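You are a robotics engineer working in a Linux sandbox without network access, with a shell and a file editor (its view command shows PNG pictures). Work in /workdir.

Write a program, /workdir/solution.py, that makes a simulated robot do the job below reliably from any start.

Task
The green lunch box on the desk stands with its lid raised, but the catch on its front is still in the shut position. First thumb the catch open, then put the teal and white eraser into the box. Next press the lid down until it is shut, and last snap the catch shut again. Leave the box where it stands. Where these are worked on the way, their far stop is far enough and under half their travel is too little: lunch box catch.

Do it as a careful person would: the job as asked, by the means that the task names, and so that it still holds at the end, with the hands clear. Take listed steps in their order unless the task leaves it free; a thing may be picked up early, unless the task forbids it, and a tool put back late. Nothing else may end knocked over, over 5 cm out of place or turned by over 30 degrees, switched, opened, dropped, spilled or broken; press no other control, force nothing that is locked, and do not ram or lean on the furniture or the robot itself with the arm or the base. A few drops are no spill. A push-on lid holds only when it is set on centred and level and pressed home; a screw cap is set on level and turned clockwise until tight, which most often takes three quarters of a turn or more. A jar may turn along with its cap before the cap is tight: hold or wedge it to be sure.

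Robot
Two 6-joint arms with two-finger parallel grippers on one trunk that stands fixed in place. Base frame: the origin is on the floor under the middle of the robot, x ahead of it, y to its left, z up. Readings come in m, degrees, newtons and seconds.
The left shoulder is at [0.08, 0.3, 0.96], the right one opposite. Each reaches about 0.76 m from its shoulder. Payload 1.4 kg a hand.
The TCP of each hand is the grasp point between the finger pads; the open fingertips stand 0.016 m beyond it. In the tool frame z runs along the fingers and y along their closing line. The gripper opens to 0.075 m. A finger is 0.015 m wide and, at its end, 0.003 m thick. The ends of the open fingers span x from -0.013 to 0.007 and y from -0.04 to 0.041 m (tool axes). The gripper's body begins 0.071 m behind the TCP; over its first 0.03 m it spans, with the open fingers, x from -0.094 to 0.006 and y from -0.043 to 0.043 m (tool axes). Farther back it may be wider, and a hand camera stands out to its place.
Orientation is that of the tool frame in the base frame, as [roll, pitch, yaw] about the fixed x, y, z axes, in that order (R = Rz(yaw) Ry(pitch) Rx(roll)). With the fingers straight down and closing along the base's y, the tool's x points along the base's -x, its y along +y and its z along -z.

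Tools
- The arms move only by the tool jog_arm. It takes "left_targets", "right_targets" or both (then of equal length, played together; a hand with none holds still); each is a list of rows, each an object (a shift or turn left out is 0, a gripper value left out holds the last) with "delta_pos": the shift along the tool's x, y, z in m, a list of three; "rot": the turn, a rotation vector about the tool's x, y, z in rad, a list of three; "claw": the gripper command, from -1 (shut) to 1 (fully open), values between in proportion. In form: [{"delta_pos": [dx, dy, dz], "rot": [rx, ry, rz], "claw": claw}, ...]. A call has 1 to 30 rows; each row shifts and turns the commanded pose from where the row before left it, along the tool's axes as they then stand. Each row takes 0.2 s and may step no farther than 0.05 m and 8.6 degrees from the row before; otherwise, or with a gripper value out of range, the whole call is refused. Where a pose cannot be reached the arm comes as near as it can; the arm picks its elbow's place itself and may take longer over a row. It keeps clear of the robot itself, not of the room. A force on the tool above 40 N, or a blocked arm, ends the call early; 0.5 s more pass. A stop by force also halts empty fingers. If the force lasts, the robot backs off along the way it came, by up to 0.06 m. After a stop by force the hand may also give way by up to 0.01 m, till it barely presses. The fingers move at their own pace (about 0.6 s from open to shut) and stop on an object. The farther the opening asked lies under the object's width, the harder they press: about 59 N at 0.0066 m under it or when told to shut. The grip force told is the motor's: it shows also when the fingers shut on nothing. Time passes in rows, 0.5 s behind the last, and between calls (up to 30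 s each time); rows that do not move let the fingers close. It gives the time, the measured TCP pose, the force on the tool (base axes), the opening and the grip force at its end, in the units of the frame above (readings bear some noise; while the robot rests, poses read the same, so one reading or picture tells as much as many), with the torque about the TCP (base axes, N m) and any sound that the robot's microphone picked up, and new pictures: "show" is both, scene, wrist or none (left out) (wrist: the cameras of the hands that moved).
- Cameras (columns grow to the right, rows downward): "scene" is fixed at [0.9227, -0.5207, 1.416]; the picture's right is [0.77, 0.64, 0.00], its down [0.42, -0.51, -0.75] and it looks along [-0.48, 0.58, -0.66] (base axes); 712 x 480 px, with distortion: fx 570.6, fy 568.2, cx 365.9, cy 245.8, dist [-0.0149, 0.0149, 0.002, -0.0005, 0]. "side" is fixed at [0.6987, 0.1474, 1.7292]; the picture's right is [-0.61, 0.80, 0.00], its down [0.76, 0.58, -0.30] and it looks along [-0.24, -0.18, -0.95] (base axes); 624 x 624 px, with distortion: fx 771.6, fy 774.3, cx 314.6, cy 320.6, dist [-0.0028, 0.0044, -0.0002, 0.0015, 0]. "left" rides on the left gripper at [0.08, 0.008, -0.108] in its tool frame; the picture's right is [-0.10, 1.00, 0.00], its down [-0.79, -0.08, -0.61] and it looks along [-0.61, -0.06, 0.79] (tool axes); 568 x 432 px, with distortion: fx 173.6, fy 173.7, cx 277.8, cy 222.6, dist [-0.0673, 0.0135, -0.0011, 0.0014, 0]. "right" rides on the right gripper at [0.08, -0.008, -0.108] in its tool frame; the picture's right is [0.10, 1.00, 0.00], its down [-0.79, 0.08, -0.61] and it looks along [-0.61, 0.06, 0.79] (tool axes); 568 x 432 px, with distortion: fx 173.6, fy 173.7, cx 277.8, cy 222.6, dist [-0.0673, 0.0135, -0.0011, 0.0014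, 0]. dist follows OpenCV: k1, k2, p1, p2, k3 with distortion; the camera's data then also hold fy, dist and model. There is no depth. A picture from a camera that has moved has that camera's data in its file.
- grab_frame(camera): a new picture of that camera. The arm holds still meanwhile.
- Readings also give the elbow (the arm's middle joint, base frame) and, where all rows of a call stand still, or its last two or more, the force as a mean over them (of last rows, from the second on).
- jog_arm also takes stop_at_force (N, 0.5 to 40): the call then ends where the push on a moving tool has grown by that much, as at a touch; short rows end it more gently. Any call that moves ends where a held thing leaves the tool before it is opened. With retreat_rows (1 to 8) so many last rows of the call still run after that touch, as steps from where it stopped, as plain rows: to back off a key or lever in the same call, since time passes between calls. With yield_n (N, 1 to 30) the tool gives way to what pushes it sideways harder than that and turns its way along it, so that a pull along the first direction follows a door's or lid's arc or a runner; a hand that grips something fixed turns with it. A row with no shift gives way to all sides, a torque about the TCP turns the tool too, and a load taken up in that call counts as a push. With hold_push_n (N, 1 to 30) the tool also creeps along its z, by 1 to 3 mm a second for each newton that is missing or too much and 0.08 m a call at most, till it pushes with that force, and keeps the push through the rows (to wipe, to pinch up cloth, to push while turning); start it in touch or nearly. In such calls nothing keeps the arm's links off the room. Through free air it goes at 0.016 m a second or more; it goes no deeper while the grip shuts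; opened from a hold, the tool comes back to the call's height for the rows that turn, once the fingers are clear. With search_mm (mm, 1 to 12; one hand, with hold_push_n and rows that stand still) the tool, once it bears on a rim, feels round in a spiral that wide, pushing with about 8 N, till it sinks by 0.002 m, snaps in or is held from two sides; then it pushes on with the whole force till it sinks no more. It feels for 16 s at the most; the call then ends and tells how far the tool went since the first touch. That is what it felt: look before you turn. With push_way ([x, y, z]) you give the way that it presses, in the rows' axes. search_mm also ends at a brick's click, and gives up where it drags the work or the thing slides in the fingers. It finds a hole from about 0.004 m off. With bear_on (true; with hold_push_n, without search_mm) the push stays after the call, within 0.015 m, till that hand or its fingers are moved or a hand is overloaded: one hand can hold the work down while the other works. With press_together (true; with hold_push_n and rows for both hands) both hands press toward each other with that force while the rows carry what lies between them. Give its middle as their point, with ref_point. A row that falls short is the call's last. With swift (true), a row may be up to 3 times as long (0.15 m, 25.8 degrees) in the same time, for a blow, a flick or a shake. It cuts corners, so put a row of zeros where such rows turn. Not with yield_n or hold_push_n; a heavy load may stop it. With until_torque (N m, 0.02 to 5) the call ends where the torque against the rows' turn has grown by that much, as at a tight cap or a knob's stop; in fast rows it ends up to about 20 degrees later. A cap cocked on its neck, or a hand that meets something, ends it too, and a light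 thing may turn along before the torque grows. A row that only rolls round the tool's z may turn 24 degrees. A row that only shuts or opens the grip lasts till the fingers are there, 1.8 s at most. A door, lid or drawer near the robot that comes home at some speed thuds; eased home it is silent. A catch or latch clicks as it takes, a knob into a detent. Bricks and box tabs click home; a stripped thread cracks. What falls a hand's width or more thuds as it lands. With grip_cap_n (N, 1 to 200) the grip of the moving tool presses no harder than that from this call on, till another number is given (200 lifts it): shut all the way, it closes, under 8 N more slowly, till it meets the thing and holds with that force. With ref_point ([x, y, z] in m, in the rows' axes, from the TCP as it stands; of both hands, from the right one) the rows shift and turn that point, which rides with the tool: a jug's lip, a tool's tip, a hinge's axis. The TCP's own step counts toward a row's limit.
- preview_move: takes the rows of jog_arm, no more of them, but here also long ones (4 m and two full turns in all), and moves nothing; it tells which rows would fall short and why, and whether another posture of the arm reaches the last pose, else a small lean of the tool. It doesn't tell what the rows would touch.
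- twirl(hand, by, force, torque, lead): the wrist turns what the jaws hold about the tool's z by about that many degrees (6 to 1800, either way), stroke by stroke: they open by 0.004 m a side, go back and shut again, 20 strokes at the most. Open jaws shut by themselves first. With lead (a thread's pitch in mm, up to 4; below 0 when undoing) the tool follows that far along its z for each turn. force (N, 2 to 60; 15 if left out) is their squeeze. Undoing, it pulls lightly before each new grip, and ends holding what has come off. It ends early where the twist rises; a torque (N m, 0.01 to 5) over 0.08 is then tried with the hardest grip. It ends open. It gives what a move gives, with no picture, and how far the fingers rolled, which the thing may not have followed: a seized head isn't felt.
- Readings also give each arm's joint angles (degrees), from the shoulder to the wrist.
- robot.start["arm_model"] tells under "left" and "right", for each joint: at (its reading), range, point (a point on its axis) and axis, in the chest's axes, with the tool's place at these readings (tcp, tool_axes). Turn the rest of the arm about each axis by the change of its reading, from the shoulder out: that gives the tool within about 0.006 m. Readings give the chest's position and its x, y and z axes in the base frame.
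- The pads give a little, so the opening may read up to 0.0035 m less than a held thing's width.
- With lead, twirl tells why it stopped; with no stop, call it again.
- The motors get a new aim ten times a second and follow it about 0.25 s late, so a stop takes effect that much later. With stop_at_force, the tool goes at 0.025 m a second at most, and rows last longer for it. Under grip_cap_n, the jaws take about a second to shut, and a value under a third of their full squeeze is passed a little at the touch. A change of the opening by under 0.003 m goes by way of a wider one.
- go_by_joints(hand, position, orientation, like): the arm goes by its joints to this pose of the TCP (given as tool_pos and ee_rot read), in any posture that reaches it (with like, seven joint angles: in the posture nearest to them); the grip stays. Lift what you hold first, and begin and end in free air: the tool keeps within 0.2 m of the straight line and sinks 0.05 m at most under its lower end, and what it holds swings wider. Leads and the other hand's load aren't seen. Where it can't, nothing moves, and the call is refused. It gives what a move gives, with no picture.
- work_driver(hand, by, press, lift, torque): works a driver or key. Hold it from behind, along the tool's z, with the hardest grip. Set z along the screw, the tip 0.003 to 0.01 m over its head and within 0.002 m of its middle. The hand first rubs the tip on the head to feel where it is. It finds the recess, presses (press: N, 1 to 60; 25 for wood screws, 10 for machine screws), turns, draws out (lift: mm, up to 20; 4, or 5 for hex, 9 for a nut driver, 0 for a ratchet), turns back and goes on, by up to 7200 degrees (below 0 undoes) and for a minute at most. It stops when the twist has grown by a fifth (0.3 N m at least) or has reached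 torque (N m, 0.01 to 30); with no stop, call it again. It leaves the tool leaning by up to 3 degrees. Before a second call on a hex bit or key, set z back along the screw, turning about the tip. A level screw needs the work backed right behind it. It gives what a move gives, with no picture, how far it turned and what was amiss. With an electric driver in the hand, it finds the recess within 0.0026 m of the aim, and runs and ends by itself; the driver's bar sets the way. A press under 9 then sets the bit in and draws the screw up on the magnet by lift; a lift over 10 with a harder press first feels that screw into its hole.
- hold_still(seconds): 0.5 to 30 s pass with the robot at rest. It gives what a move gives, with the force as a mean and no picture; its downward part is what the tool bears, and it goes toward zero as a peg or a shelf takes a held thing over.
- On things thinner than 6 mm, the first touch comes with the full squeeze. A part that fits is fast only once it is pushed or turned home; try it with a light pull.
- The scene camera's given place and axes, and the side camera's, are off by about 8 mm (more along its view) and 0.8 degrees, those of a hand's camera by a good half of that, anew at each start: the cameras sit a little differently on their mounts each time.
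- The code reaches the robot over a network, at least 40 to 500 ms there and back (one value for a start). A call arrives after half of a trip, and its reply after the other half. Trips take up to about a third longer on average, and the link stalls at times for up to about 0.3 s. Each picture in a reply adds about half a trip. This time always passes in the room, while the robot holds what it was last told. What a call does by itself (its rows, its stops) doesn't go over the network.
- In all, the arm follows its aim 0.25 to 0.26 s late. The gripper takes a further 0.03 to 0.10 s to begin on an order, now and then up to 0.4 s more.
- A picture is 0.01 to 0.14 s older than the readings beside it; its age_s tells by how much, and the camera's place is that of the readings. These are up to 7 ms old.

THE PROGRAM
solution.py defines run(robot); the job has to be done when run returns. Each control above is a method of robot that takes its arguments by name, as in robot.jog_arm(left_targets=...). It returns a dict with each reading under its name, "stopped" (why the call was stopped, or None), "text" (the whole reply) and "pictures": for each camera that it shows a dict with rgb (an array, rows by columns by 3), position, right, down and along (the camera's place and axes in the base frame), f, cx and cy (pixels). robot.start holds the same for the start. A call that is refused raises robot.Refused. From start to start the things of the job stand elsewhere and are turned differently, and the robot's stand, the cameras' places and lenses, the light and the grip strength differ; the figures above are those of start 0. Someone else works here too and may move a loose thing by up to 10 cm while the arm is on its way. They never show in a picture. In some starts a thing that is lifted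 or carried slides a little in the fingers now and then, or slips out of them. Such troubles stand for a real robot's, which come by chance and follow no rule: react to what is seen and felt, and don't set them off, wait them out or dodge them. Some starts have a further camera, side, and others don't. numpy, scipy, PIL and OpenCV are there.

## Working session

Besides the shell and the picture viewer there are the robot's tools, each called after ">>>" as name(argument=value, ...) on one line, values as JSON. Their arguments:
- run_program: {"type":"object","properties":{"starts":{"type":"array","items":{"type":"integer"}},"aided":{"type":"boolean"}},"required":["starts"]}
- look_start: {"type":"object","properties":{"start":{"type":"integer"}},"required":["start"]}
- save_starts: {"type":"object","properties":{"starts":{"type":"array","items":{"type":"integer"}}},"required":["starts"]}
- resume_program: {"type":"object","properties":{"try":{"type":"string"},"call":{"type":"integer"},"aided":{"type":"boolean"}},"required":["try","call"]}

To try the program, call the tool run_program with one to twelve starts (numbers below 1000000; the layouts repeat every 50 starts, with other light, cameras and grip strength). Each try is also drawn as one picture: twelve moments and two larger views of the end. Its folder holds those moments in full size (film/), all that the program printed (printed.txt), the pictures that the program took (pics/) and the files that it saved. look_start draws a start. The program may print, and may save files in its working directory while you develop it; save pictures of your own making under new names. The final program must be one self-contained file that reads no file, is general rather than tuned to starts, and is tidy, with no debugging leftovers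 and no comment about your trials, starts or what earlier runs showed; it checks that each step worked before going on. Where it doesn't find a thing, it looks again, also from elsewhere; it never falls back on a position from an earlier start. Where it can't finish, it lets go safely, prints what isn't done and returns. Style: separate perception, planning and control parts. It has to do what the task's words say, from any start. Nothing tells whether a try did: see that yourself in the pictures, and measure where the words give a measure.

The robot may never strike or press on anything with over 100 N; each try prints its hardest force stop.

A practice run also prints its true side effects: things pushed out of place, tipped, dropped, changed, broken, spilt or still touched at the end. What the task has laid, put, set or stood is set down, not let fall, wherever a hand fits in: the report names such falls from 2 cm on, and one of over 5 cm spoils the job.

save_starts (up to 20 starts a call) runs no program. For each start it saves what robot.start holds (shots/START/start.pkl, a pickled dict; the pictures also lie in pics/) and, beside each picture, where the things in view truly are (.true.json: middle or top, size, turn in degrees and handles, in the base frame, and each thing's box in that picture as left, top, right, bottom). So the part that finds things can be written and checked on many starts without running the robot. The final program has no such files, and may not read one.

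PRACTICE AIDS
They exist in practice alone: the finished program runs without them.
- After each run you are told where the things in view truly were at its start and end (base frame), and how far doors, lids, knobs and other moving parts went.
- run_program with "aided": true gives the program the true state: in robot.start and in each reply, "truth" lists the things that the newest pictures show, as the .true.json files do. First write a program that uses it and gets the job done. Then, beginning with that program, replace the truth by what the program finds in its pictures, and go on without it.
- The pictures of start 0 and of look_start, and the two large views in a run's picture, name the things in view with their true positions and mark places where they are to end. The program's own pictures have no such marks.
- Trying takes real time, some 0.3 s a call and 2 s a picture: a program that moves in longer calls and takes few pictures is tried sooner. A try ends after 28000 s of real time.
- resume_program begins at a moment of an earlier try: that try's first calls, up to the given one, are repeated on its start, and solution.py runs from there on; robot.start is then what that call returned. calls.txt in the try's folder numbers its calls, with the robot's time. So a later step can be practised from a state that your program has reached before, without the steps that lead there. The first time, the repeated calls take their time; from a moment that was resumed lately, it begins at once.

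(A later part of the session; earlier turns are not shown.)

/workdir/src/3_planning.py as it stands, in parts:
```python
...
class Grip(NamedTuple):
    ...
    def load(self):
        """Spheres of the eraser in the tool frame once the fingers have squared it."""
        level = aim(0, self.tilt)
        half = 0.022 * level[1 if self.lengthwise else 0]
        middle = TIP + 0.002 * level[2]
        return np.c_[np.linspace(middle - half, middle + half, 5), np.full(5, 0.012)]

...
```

View /workdir/dev/m1.png

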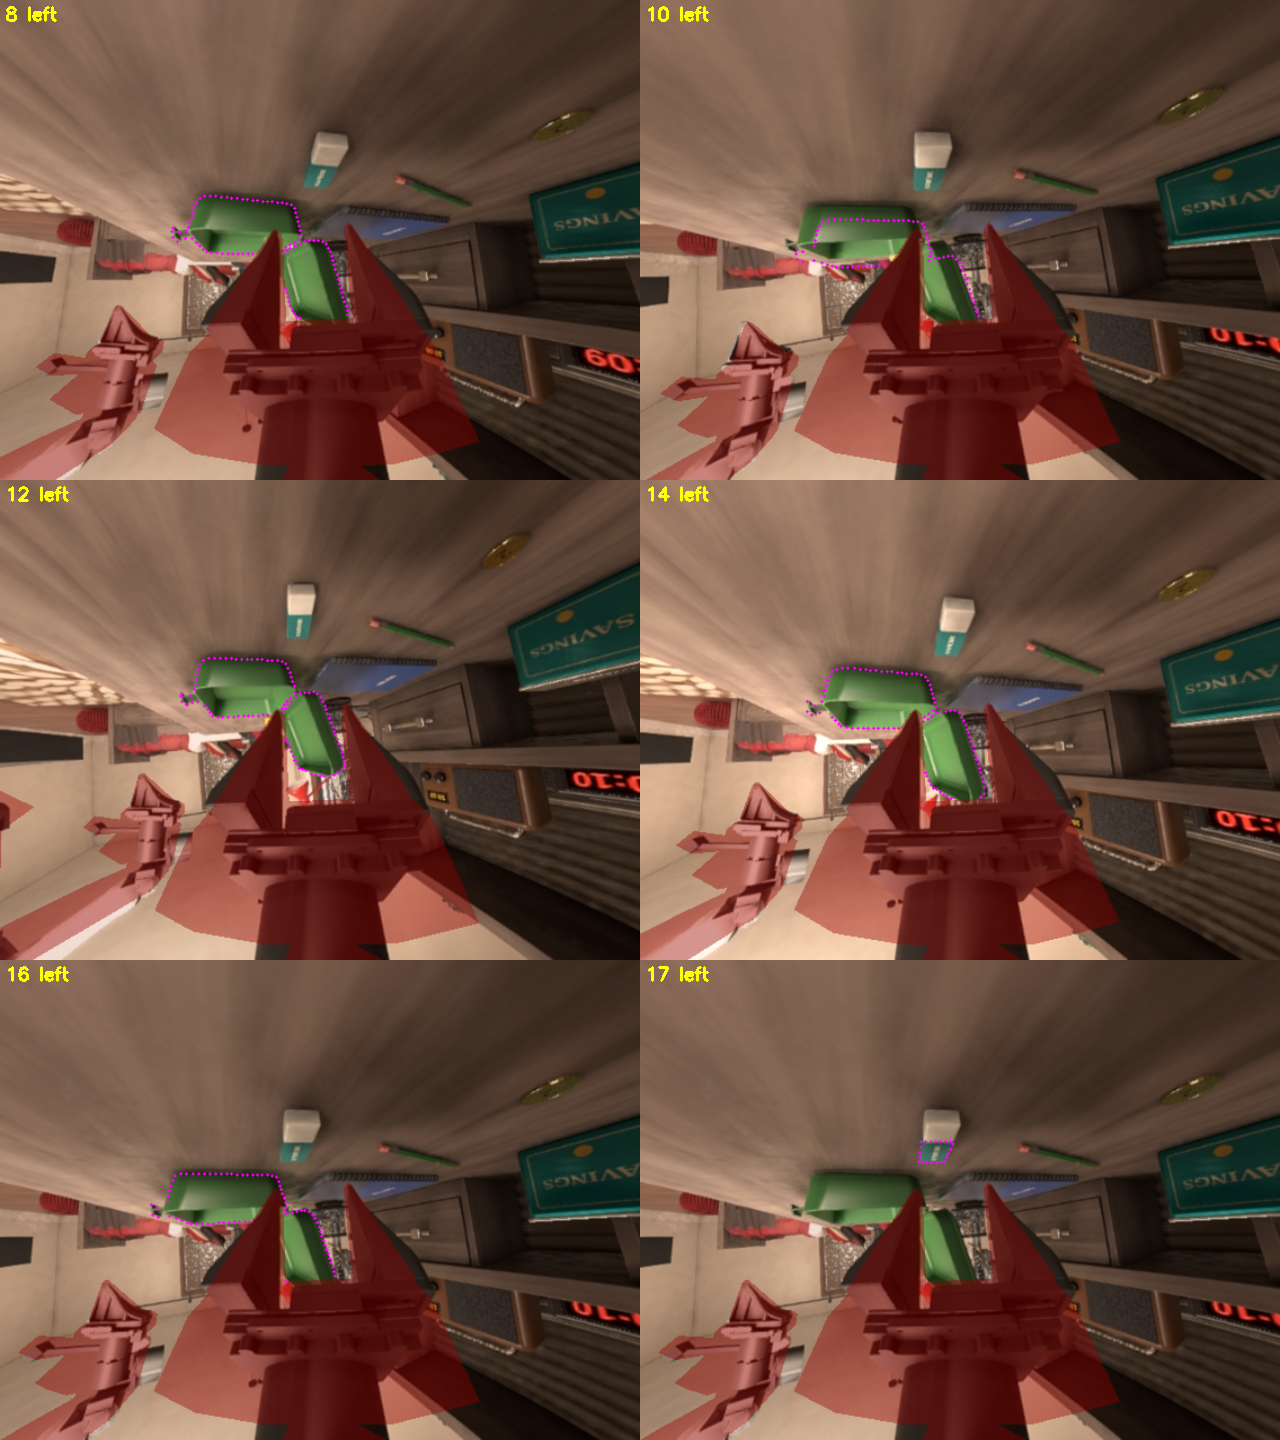

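```bash
cd /workdir && python3 - <<'E'
import pickle,numpy as np
np.set_printoptions(precision=1,suppress=True,linewidth=200)
L=pickle.load(open('runs/017_start3/log.pkl','rb'))
for j in L['joints']:
    if 46<=j[0]<=72 and j[1]=='left': print(j[0],j[4],j[3]-j[4])
for i in (0,1,2,5,6,8,10,12,14,16,18,19,20):
    e=L['log'][i];print(i,e['n'],e['kind'],e['after'][9:15],e['after'][15:18]*1000,'sd',np.sqrt(np.diag(e['P']))[9:15])
E
ls runs/017_start3/pics | sed -n 40,70p | tr '\n' ' '; grep -ho '"age_s": [0-9.]*' runs/017_start3/pics/*left.json | tr '\n' ' '
```

```text
49 [ 12.9  66.7  35.8  40.6  57.6 -39.9] [ 0.1  1.4 -1.2  1.4 -0.5 -0.5]
51 [ 12.6  69.1  39.   33.2  57.8 -39.2] [-0.3  0.5  0.7 -0.3  0.3  0.2]
52 [ 12.8  68.9  40.   32.4  58.2 -39.1] [ 0.1 -1.1  0.3 -0.1  0.1 -0.2]
53 [ 12.6  68.2  39.5  32.9  58.1 -39.1] [-0.2 -0.9 -0.7  0.2 -0.4 -0.3]
54 [ 12.8  68.2  39.9  31.9  58.1 -39.2] [-0.   0.7 -0.5  0.5 -0.2 -0.3]
56 [  9.9  59.2  45.7  39.3  54.5 -46.4] [-0.1 -0.7  0.9  0.3 -0.3 -0.6]
58 [ 12.5  66.3  35.7  41.   57.6 -40.3] [0.1 0.6 0.  0.5 0.2 0. ]
60 [ 12.6  69.3  41.3  33.   58.2 -39.4] [ 0.2  0.2 -0.6  0.2  0.2  0.2]
61 [ 12.7  68.5  39.6  33.4  58.3 -39.2] [ 0.2 -0.6 -0.3  0.2 -0.1  0.2]
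62 [ 12.7  68.9  40.3  32.8  58.3 -39.3] [ 0.   0.3 -0.4  0.4 -0.1 -0.1]
64 [ 12.5  68.3  45.6  30.7  57.5 -40.7] [-0.3 -1.1  0.1 -0.1 -0.6 -0.8]
65 [ 12.3  68.2  45.4  30.9  57.2 -41.4] [-0.3 -1.4  0.7 -0.6 -0.5 -0.4]
66 [ 12.3  69.4  47.7  26.1  57.3 -41. ] [-0.1  0.9  0.2  0.  -0.3  0. ]
68 [ 12.2  65.3  42.   36.9  57.3 -41. ] [-0.  -1.2 -1.   0.8  0.  -0.5]
69 [ 37.9  58.6  54.1  20.  104.4  14.9] [-0.  -1.5  0.7 -0.7  0.2  0.2]
0 8 box [-0.3  0.5 -0.   2.5 -1.2 -0.6] [3.  1.2 0.7] sd [0.7 0.7 0.7 2.  2.  2. ]
1 13 box [-0.8  0.9  0.1  3.1 -1.  -2.1] [5.1 0.3 1.1] sd [0.6 0.6 0.7 0.9 0.3 0.8]
2 19 box [-0.9  0.8  0.   3.3 -0.9 -2.2] [5.4 0.2 1. ] sd [0.4 0.5 0.7 0.8 0.3 0.3]
5 40 box [-1.   0.9 -0.1  3.3 -0.9 -2.1] [ 7.4 -1.6  1. ] sd [0.3 0.5 0.7 0.6 0.2 0.3]
6 48 box [-1.1  0.8 -0.4  3.2 -1.1 -2. ] [ 7.2 -2.5  2.3] sd [0.6 0.8 0.9 0.7 0.3 0.6]
8 50 box [-1.   2.1  1.4  3.5 -1.2 -1.6] [ 3.7 -0.5  3.9] sd [0.6 1.  1.1 0.7 0.4 0.5]
10 55 box [-1.   1.9  1.3  3.8 -1.2 -1.6] [ 3.7 -0.6  5.1] sd [0.4 0.7 1.  0.7 0.3 0.4]
12 57 box [-1.1  1.6 -0.4  3.2 -1.4 -1.4] [ 3.5 -0.9  8.6] sd [0.4 0.7 1.  0.7 0.3 0.4]
14 59 box [-1.   2.9 -0.7  3.4 -1.4 -1.6] [ 1.9 -0.5 10.2] sd [0.4 0.7 1.  0.7 0.3 0.4]
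16 63 box [-1.   2.1 -1.4  3.6 -1.3 -1.4] [ 2.7 -0.1  9.8] sd [0.4 0.6 1.  0.7 0.3 0.4]
18 72 box [-0.9  2.3 -1.5  3.6 -0.7 -2.1] [ 3.6 -2.   8.8] sd [0.5 0.7 1.  0.7 0.6 0.7]
19 82 box [-0.8  2.2 -1.6  3.6 -0.6 -2.2] [ 3.4 -2.1  8.8] sd [0.4 0.7 1.  0.7 0.4 0.3]
20 82 eraser [-0.8  2.2 -1.6  3.6 -0.6 -2.2] [ 3.7 -2.3  8.8] sd [0.4 0.6 0.9 0.7 0.3 0.3]
022_left.png 028_right.json 028_right.png 030_scene.json 030_scene.png 031_side.json 031_side.png 034_right.json 034_right.png 046_right.json 046_right.png 047_scene.json 047_scene.png 048_side.json 048_side.png 055_left.json 055_left.png 056_right.json 056_right.png 058_scene.json 058_scene.png 059_side.json 059_side.png 062_left.json 062_left.png 068_left.json 068_left.png 071_left.json 071_left.png 073_left.json 073_left.png "age_s": 0.121 "age_s": 0.112 "age_s": 0.119 "age_s": 0.13 "age_s": 0.131 "age_s": 0.109 "age_s": 0.107 "age_s": 0.116 "age_s": 0.102 "age_s": 0.116 "age_s": 0.101 "age_s": 0.117 "age_s": 0.127 "age_s": 0.118 "age_s": 0.121 "age_s": 0.116 "age_s": 0.101 "age_s": 0.11 "age_s": 0.105 "age_s": 0.122 "age_s": 0.116 
```

```bash
cd /workdir; ls; ls dev src; wc -l src/*; cat dev/build.sh; cat dev/ed.py; cat dev/dbg.py
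```

```text
dev
pics
runs
shots
solution.py
src
start0
dev:
build.sh
crop.py
crop2.py
data.py
dbg.py
dbgf.py
e1.py
e2.py
e3.py
e4.py
e5.py
e6.py
ed.py
fault.py
force.py
g.pkl
jl.py
kin.py
lib0.py
lib1.py
m1.png
mk.sh
mk0.txt
mk1.txt
mock.py
mont.py
ov.py
scan.py
summ.py
t1.py
t10.py
t2.py
t3.py
t4.py
t5.py
t6.py
t7.py
t8.py
t9.py
tr.sh
u1.py
u10.py
u11.py
u12.py
u13.py
u14.py
u15.py
u16.py
u17.py
u18.py
u19.py
u2.py
u20.py
u21.py
u22.py
u3.py
u4.py
u5.py
u6.py
u7.py
u8.py
u9.py
vis0.py
x1.py
x2.py
x2b.py
x3.py
x4.py
x4b.py

src:
1_models.py
2_perception.py
3_planning.py
4_control.py
5_task.py
  269 src/1_models.py
  515 src/2_perception.py
  426 src/3_planning.py
  182 src/4_control.py
  389 src/5_task.py
 1781 total
cd /workdir; cat src/[1-5]_*.py $1 > solution.py; python3 -m pyflakes solution.py 2>/dev/null; python3 -c "import ast;ast.parse(open('solution.py').read())"
def edit(p,pairs):
    s=open('/workdir/src/'+p).read()
    for a,b in pairs:
        assert s.count(a)==1,(p,s.count(a),a)
        s=s.replace(a,b)
    open('/workdir/src/'+p,'w').write(s)
def between(p,a,b,new):
    s=open('/workdir/src/'+p).read();assert s.count(a)==1,(a,s.count(a));i=s.index(a);j=s.index(b,i) if b else len(s)
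    open('/workdir/src/'+p,'w').write(s[:i]+new+s[j:])


import pickle as _pk, time as _tm
np.set_printoptions(precision=1, suppress=True, linewidth=220)
_NOSIDE = False; _LOG = []; _T = {}; _OUT = []
def _say(*a):
    _OUT.append(' '.join(str(x) for x in a))
def _desc(P):
    z=P.R[:,2];tip=P.out(TIP)*1000;az=np.degrees(np.arctan2(z[1],z[0]));t=np.degrees(np.arccos(-z[2]))
    return f"({tip[0]:.0f},{tip[1]:.0f},{tip[2]:.0f} a{az:.0f} t{t:.0f} r{np.degrees(turn_vector(aim(az,t).T@P.R)[2]):.0f})"
def _caller():
    import sys
    f=sys._getframe(2);n=[]
    while f:
        if isinstance(f.f_locals.get('self'),Job) and f.f_code.co_name not in('do','w'): n.append(f.f_code.co_name)
        f=f.f_back
    return '.'.join(n[::-1]).replace('open_catch','oc').replace('stow_eraser','se').replace('shut_lid','sl').replace('shut_catch','sc')
def _wrap(cls,name,after):
    old=getattr(cls,name)
    def w(self,*a,**k):
        r=old(self,*a,**k);after(self,r,*a,**k);return r
    setattr(cls,name,w)
_N=[0]
def _call(self,r,name,**k):
    _N[0]+=1
    if r.get('truth'):
        for t in (r['truth'] if isinstance(r['truth'],list) else r['truth'].values()): _T[t['name']]=t
    extra={k:v for k,v in r.items() if (not k.startswith(('left','right','chest')) or 'reach' in k or 'short' in k) and k not in('text','time','truth','pictures','stops so far') and v}
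    if extra: _say('   !',_N[0],extra)
_wrap(Rig,'call',_call)
_J=[]
def _send(self,r,*a,**k):
    _J.append((_N[0],self.side,_caller(),self.command.copy(),self.q.copy(),self.heading.copy(),self.bias.copy(),self.lag.copy()))
    J=self.chain.tip_levers(self.q);w=1/np.array([.4,1.,.8,.08,.04,.04]);F=np.linalg.lstsq(J*w[:,None],self.STIFFNESS*np.radians(self.command-self.bias-self.q)*w,rcond=None)[0]
    _say(f"{_N[0]} {self.rig.reading['time']:.0f}s {self.side[0]} {_caller()}",_desc(self.world.box().inverse()@self.tool),'F',np.round(F@self.world.box().R).astype(int),f'op {self.opening*1000:.0f}')
_wrap(Arm,'send',_send)
def _truth():
    if 'lunch box' not in _T: return ''
    b=_T['lunch box'];return f"| {b['centre'][0]*1000:.0f},{b['centre'][1]*1000:.0f},{b['yaw']+90:.0f} tilt {b['tilt']} L{_T.get('lunch box lid',{}).get('now')} C{_T.get('lunch box catch',{}).get('now')}"
_H=[]
_old_misses=Outline.misses
def _misses(self,view,*a):
    r=_old_misses(self,view,*a);_H.append(f"{view.name[:2]}{10*np.sum(np.abs(r)<1.5)/max(self.count,1):.0f}"+('' if self.count>=60 else f'/{self.count}'));del _H[:-8];return r
Outline.misses=_misses
def _keep(kind,self,x,P,views):
    _LOG.append(dict(n=_N[0],kind=kind,x=x,P=P,after=self.x.copy(),mounts={k:(m.p,m.R) for k,m in self.mounts.items()},truth=dict(_T),views=[_pack(v) for v in views]))
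_old_track=World.track_box
def _track(self,views,*a,**k):
    x,P=self.x.copy(),self.P.copy();ok=_old_track(self,views,*a,**k);_keep('box',self,x,P,views)
    jump=[(self.box().into(self.tool(v.name,v.joints[v.name]).out(TIP))-self.box(x).into(self.tool(v.name,v.joints[v.name],x).out(TIP)))*1000 for v in views if v.name in SIDES]
    _say(f"  {_N[0]} BOX[{len(_LOG)-1}]",ok,*_H[-len(views):],*[np.round(j).astype(int) for j in jump],f"{self.x[0]*1000:.0f},{self.x[1]*1000:.0f},{self.x[3]:.0f} L{self.lid:.1f} C{self.catch:.0f}",_truth());return ok
World.track_box=_track
_PK={}
def _pack(v):
    if id(v) not in _PK: _PK[id(v)]=v.rgb,dict(name=v.name,joints=v.joints,openings=v.openings,picture=dict(rgb=v.rgb,position=v.stated.p,right=v.stated.R[:,0],down=v.stated.R[:,1],along=v.stated.R[:,2],f=v.focal[0],fy=v.focal[1],cx=v.centre[0],cy=v.centre[1],dist=v.distortion))
    r=_PK.pop(id(v))[1];return r
_old_adopt=World.adopt
def _adopt(self,S):
    x,P=self.x.copy(),self.P.copy();ok=_old_adopt(self,S);e=_T.get('eraser');_keep('eraser',self,x,P,[s.view for s in S])
    _say(f"  {_N[0]} ERASER[{len(_LOG)-1}]",ok,*[f'{s.view.name[:2]}:{s.score:.2f}' for s in S],*_H[-1:],f"at {self.x[6]*1000:.0f},{self.x[7]*1000:.0f},{self.x[8]:.0f}",e and (e['centre'],e['yaw'],e['tilt']));return ok
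World.adopt=_adopt
if _NOSIDE:
    _wrap(Rig,'__init__',lambda self,r,*a:setattr(self,'cameras',['scene']))
_wrap(Planner,'best_pair',lambda s,r,*a:_say('PAIR',*[f'{p.side} {p.cost:.1f} {_desc(list(p.stops.values())[-1].pose)}' for p in r]))
_run=run
def run(robot):
    import traceback,builtins
    t=_tm.time();g=globals();g['print']=lambda *a:(_say('>>>',*a),builtins.print(*a))
    try: _run(robot)
    except Exception: print(traceback.format_exc()[-1500:])
    open('trace.txt','w').write('\n'.join(_OUT)+'\n');_pk.dump(dict(log=_LOG,joints=_J,start={k:v for k,v in robot.start.items() if k!='pictures'}),open('log.pkl','wb'))
    builtins.print('sounds',[o.split()[1]+o.split()[-1][1:-2] for o in _OUT if 'heard' in o],'calls',_N[0],'real',round(_tm.time()-t))
```

```bash
cd /workdir; cat src/1_models.py
```

```text
"""Open the lunch box's catch, put the eraser in, shut the lid and snap the catch shut.

Lengths are in metres, angles in degrees and forces in newtons. The box frame has its
origin on the desk under the middle of the box, x toward the hinge, y left and z up.
"""
import contextlib
import functools
import itertools
from typing import NamedTuple

import cv2
import numpy as np
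from scipy.ndimage import gaussian_filter1d, map_coordinates
from scipy.spatial.distance import cdist
from scipy.spatial.transform import Rotation

SIDES = ("left", "right")
UP = np.array([0.0, 0.0, 1.0])


class GiveUp(Exception):
    """The job cannot be carried on safely."""


# --------------------------------------------------------------------------------------
# Geometry
# --------------------------------------------------------------------------------------

def turn(vector):
    """Rotation matrix of a rotation vector in radians."""
    return cv2.Rodrigues(np.array(vector, float))[0]


def turn_vector(matrix):
    return Rotation.from_matrix(matrix).as_rotvec()


def squared(matrix):
    """The rotation nearest to a matrix of rounded axes."""
    return Rotation.from_matrix(matrix).as_matrix()


def about_y(angle):
    return turn([0.0, np.radians(angle), 0.0])


def about_z(angle):
    return turn([0.0, 0.0, np.radians(angle)])


def aim(azimuth, tilt, roll=0.0):
    """Tool axes with the fingers leaning by tilt from straight down toward azimuth."""
    return about_z(azimuth) @ about_y(180.0 - tilt) @ about_z(roll)


def unit(vectors):
    return vectors / (np.linalg.norm(vectors, axis=-1, keepdims=True) + 1e-12)


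def millimetres(*values):
    return np.array(values, float) / 1000.0


class Pose:
    """A rigid placement: origin p and axes R."""

    def __init__(self, p, R):
        self.p, self.R = np.array(p, float), R

    @classmethod
    def putting(cls, point, target, R):
        """The pose with axes R that puts its own point at target."""
        return cls(target - R @ point, R)

    def __matmul__(self, other):
        return Pose(self.out(other.p), self.R @ other.R)

    def out(self, points):
        return np.asarray(points) @ self.R.T + self.p

    def into(self, points):
        return (points - self.p) @ self.R

    def inverse(self):
        return Pose(-self.p @ self.R, self.R.T)

    def shifted(self, shift):
        return Pose(self.p + shift, self.R)

    def nudged(self, change):
        """Shifted by change[:3] and turned about its origin by change[3:] radians."""
        return Pose(self.p + change[:3], turn(change[3:]) @ self.R)

    def toward(self, other, share):
        swing = turn(share * turn_vector(other.R @ self.R.T))
        return Pose(self.p + share * (other.p - self.p), swing @ self.R)

    def gap(self, other):
        """Distance and angle to another pose."""
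        angle = np.linalg.norm(turn_vector(other.R @ self.R.T))
        return np.linalg.norm(other.p - self.p), np.degrees(angle)


def cuboid(low, high):
    return np.array(list(itertools.product(*zip(low, high))), float)


def rounded_ring(half_x, half_y, radius, z):
    """Points along a level rectangle with round corners."""
    points = []
    for quarter, (sx, sy) in enumerate([(1, 1), (-1, 1), (-1, -1), (1, -1)]):
        for angle in np.radians(90 * quarter + np.linspace(0, 90, 7)):
            points.append([sx * (half_x - radius) + radius * np.cos(angle),
                           sy * (half_y - radius) + radius * np.sin(angle), z])
    return np.array(points)


# --------------------------------------------------------------------------------------
# Models of the things and of the robot
# --------------------------------------------------------------------------------------

DESK_HEIGHT = 0.76
FLOOR, RIM, LID_TOP = millimetres(2.5, 43, 74)
HINGE, PIVOT = millimetres(71, 0, 44), millimetres(-72, 0, 30)
LID_TRAVEL, CATCH_TRAVEL = 105.0, 80.0
BODY = np.vstack([rounded_ring(69, 105, 25, 43), rounded_ring(62.9, 98.9, 24, 6),
                  rounded_ring(60, 96, 20, 0)]) / 1000
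LID_PARTS = [np.vstack([rounded_ring(68.5, 105, 25, 45.2), rounded_ring(65.6, 102, 22, 68.2),
                        rounded_ring(58, 94.4, 19, 73.8)]) / 1000 - millimetres(1.2, 0, 0),
             cuboid((-75.3, -32.7, 47.2), (-66, 32.7, 52.2)) / 1000]
CATCH_PARTS = [cuboid((-78, -15.8, 28), (-76, 15.8, 59.4)) / 1000,
               cuboid((-85.8, -15.8, 57.4), (-71.2, 15.8, 59.4)) / 1000]

ERASER_LENGTH, ERASER_WIDTH, ERASER_HEIGHT = millimetres(62, 22, 12)
SLEEVE_FROM, SLEEVE_TO = millimetres(-30.5, 9.5)

FULL_OPENING = 0.075
TIP = millimetres(1, 0, 15)
FINGER_EDGES = [(millimetres(-3.8, -0.5, 14.8), millimetres(-44.6, 1.7, -28), 14),
                (millimetres(6, 2.7, 13.8), millimetres(5.8, 7.5, -12.1), 6),
                (millimetres(5.8, 7.5, -12.1), millimetres(7, 24.4, -55.2), 10)]


def lid_pose(angle):
    return Pose.putting(HINGE, HINGE, about_y(angle))


def catch_pose(angle):
    return Pose.putting(PIVOT, PIVOT, about_y(-angle))


def box_solids(lid, catch):
    """Corners of the convex parts of the box, in the box frame."""
    lid, catch = lid_pose(lid), catch_pose(catch)
    return [BODY] + [lid.out(p) for p in LID_PARTS] + [catch.out(p) for p in CATCH_PARTS]


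def beads(first, last, count):
    """Spheres (x, y, z, radius) strung between two that are given in millimetres."""
    return np.linspace(first, last, count) / 1000


FINGER = np.vstack([beads((3, 1.5, 14, 2), (2, 4, -12, 4), 6),
                    beads((1, 5, -18, 5), (-4, 12, -58, 12), 5),
                    beads((-3, 1.5, 14, 2), (-43, 3, -28, 3), 8),
                    beads((-46, 5, -35, 5), (-72, 12, -60, 12), 4),
                    beads((-15, 5, -18, 5), (-40, 12, -58, 12), 4)])
PALM = np.vstack([beads((x, -41, z, 9), (x, 41, z, 9), 6) for x in (-89, 1) for z in (-73, -97)]
                 + [beads((-68, y, -84, 17), (-20, y, -84, 17), 3) for y in (-33, 33)])
WRIST = np.vstack([millimetres(-84, 0, -115, 22), beads((-44, 0, -125, 34), (-44, 0, -230, 50), 4)])
CAMERA_STALK = np.vstack([beads((-10, 0, -120, 8), (70, 0, -118, 8), 6),
                          millimetres(87, 0, -117, 20)])
HAND_BODY = np.vstack([PALM, WRIST, CAMERA_STALK])
BEAM_ZONE = millimetres((-50, -450, 774), (193, 450, 885))


def finger_spheres(opening):
    finger = FINGER + [0, opening / 2, 0, 0]
    return [finger, finger * [1, -1, 1, 1]]


def placed(pose, spheres):
    return np.c_[pose.out(spheres[:, :3]), spheres[:, 3]]


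class Chain:
    """Kinematics of one arm: a swivel, three parallel hinges, a wrist yaw and a roll."""

    JOINTS = [0, 1, 3, 4, 5, 6]

    def __init__(self, start, side):
        model = start["arm_model"][side]
        chest = Pose(start["chest position"], np.array(start["chest axes"]).T)
        self.side = side
        self.zero = np.array(model["at"])[self.JOINTS]
        self.limits = np.array(model["range"])[self.JOINTS]
        self.axes = unit(np.array(model["axis"])[self.JOINTS] @ chest.R.T)
        self.points = chest.out(np.array(model["point"])[self.JOINTS])
        self.tool = chest @ Pose(model["tcp"], squared(np.array(model["tool_axes"]).T))

        hinge, yaw, roll = self.axes[[1, 4, 5]]
        self.wrist = self.points[5] + roll * ((self.points[4] - self.points[5]) @ roll)
        self.plane = squared(np.array([yaw, hinge, np.cross(yaw, hinge)]).T)
        self.yaw_offset = np.arcsin(-roll @ hinge)
        self.roll_axes = self.tool.R.T @ self.plane @ turn([self.yaw_offset, 0, 0])

    def frames(self, q):
        """The tool's pose, and each joint's axis with a point on it."""
        R, p, axes, points = np.eye(3), np.zeros(3), [], []
        for axis, point, angle in zip(self.axes, self.points, np.radians(q - self.zero)):
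            axes.append(R @ axis)
            points.append(R @ point + p)
            R = R @ turn(axis * angle)
            p = points[-1] - R @ point
        return Pose(p, R) @ self.tool, np.array(axes), np.array(points)

    def forward(self, q):
        return self.frames(q)[0]

    def inverse(self, pose):
        """Joint angles for a pose; out of reach, the elbow comes out straight."""
        base, wrist = self.points[0], pose.out(self.tool.into(self.wrist))
        swivel = np.radians(self.azimuth(wrist) - self.azimuth(self.wrist))
        unswivel = turn([0, 0, -swivel])
        M = self.plane.T @ unswivel @ pose.R @ self.roll_axes
        pitch, roll = np.arctan2(M[0, 2], M[2, 2]), np.arctan2(M[1, 0], M[1, 1])
        yaw = np.arcsin(np.clip(-M[1, 2], -1, 1)) - self.yaw_offset

        points = np.vstack([self.points[1:4], self.wrist, unswivel @ (wrist - base) + base])
        shoulder, elbow, cuff, rest, goal = points @ self.plane @ [1j, 0, 1]
        upper, fore = elbow - shoulder, cuff - elbow
        span = goal - (rest - cuff) * np.exp(1j * pitch) - shoulder
        cosine = (abs(span) ** 2 - abs(upper) ** 2 - abs(fore) ** 2) / (2 * abs(upper * fore))
        bend = np.arccos(np.clip(cosine, -1, 1)) - np.angle(fore / upper)
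        lean = np.angle(span / (upper + fore * np.exp(1j * bend)))
        return self.zero + np.degrees([swivel * self.axes[0, 2], lean, bend,
                                       pitch - lean - bend, yaw, roll])

    def spare(self, q):
        """How far each joint is from its nearer limit."""
        return np.minimum(q - self.limits[:, 0], self.limits[:, 1] - q)

    def tip_levers(self, q):
        """Joint torques per newton at the fingertips."""
        tool, axes, points = self.frames(q)
        return np.cross(axes, tool.out(TIP) - points)

    def link_spheres(self, q):
        """Spheres of the shoulder, the two long links and the motor beside the wrist."""
        tool, axes, points = self.frames(q)
        wrist = tool.out(self.tool.into(self.wrist))
        ends = [points[1:3], points[2:4], (wrist, wrist + 0.07 * axes[4])]
        share = np.arange(6)[:, None] / 5
        return [np.r_[points[1], 0.08][None]] + [np.c_[a + share * (b - a), np.full(6, 0.038)]
                                                 for a, b in ends]

    def azimuth(self, point):
        """Bearing of a point from the arm's base."""
        x, y = point[:2] - self.points[0, :2]
        return np.degrees(np.arctan2(y, x))

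    def read_tool(self, reading):
        axes = Rotation.from_euler("xyz", reading[self.side + "_ee_rot"], degrees=True)
        return Pose(reading[self.side + "_tool_pos"], axes.as_matrix())

    def read_joints(self, reading):
        return self.inverse(self.read_tool(reading))
```

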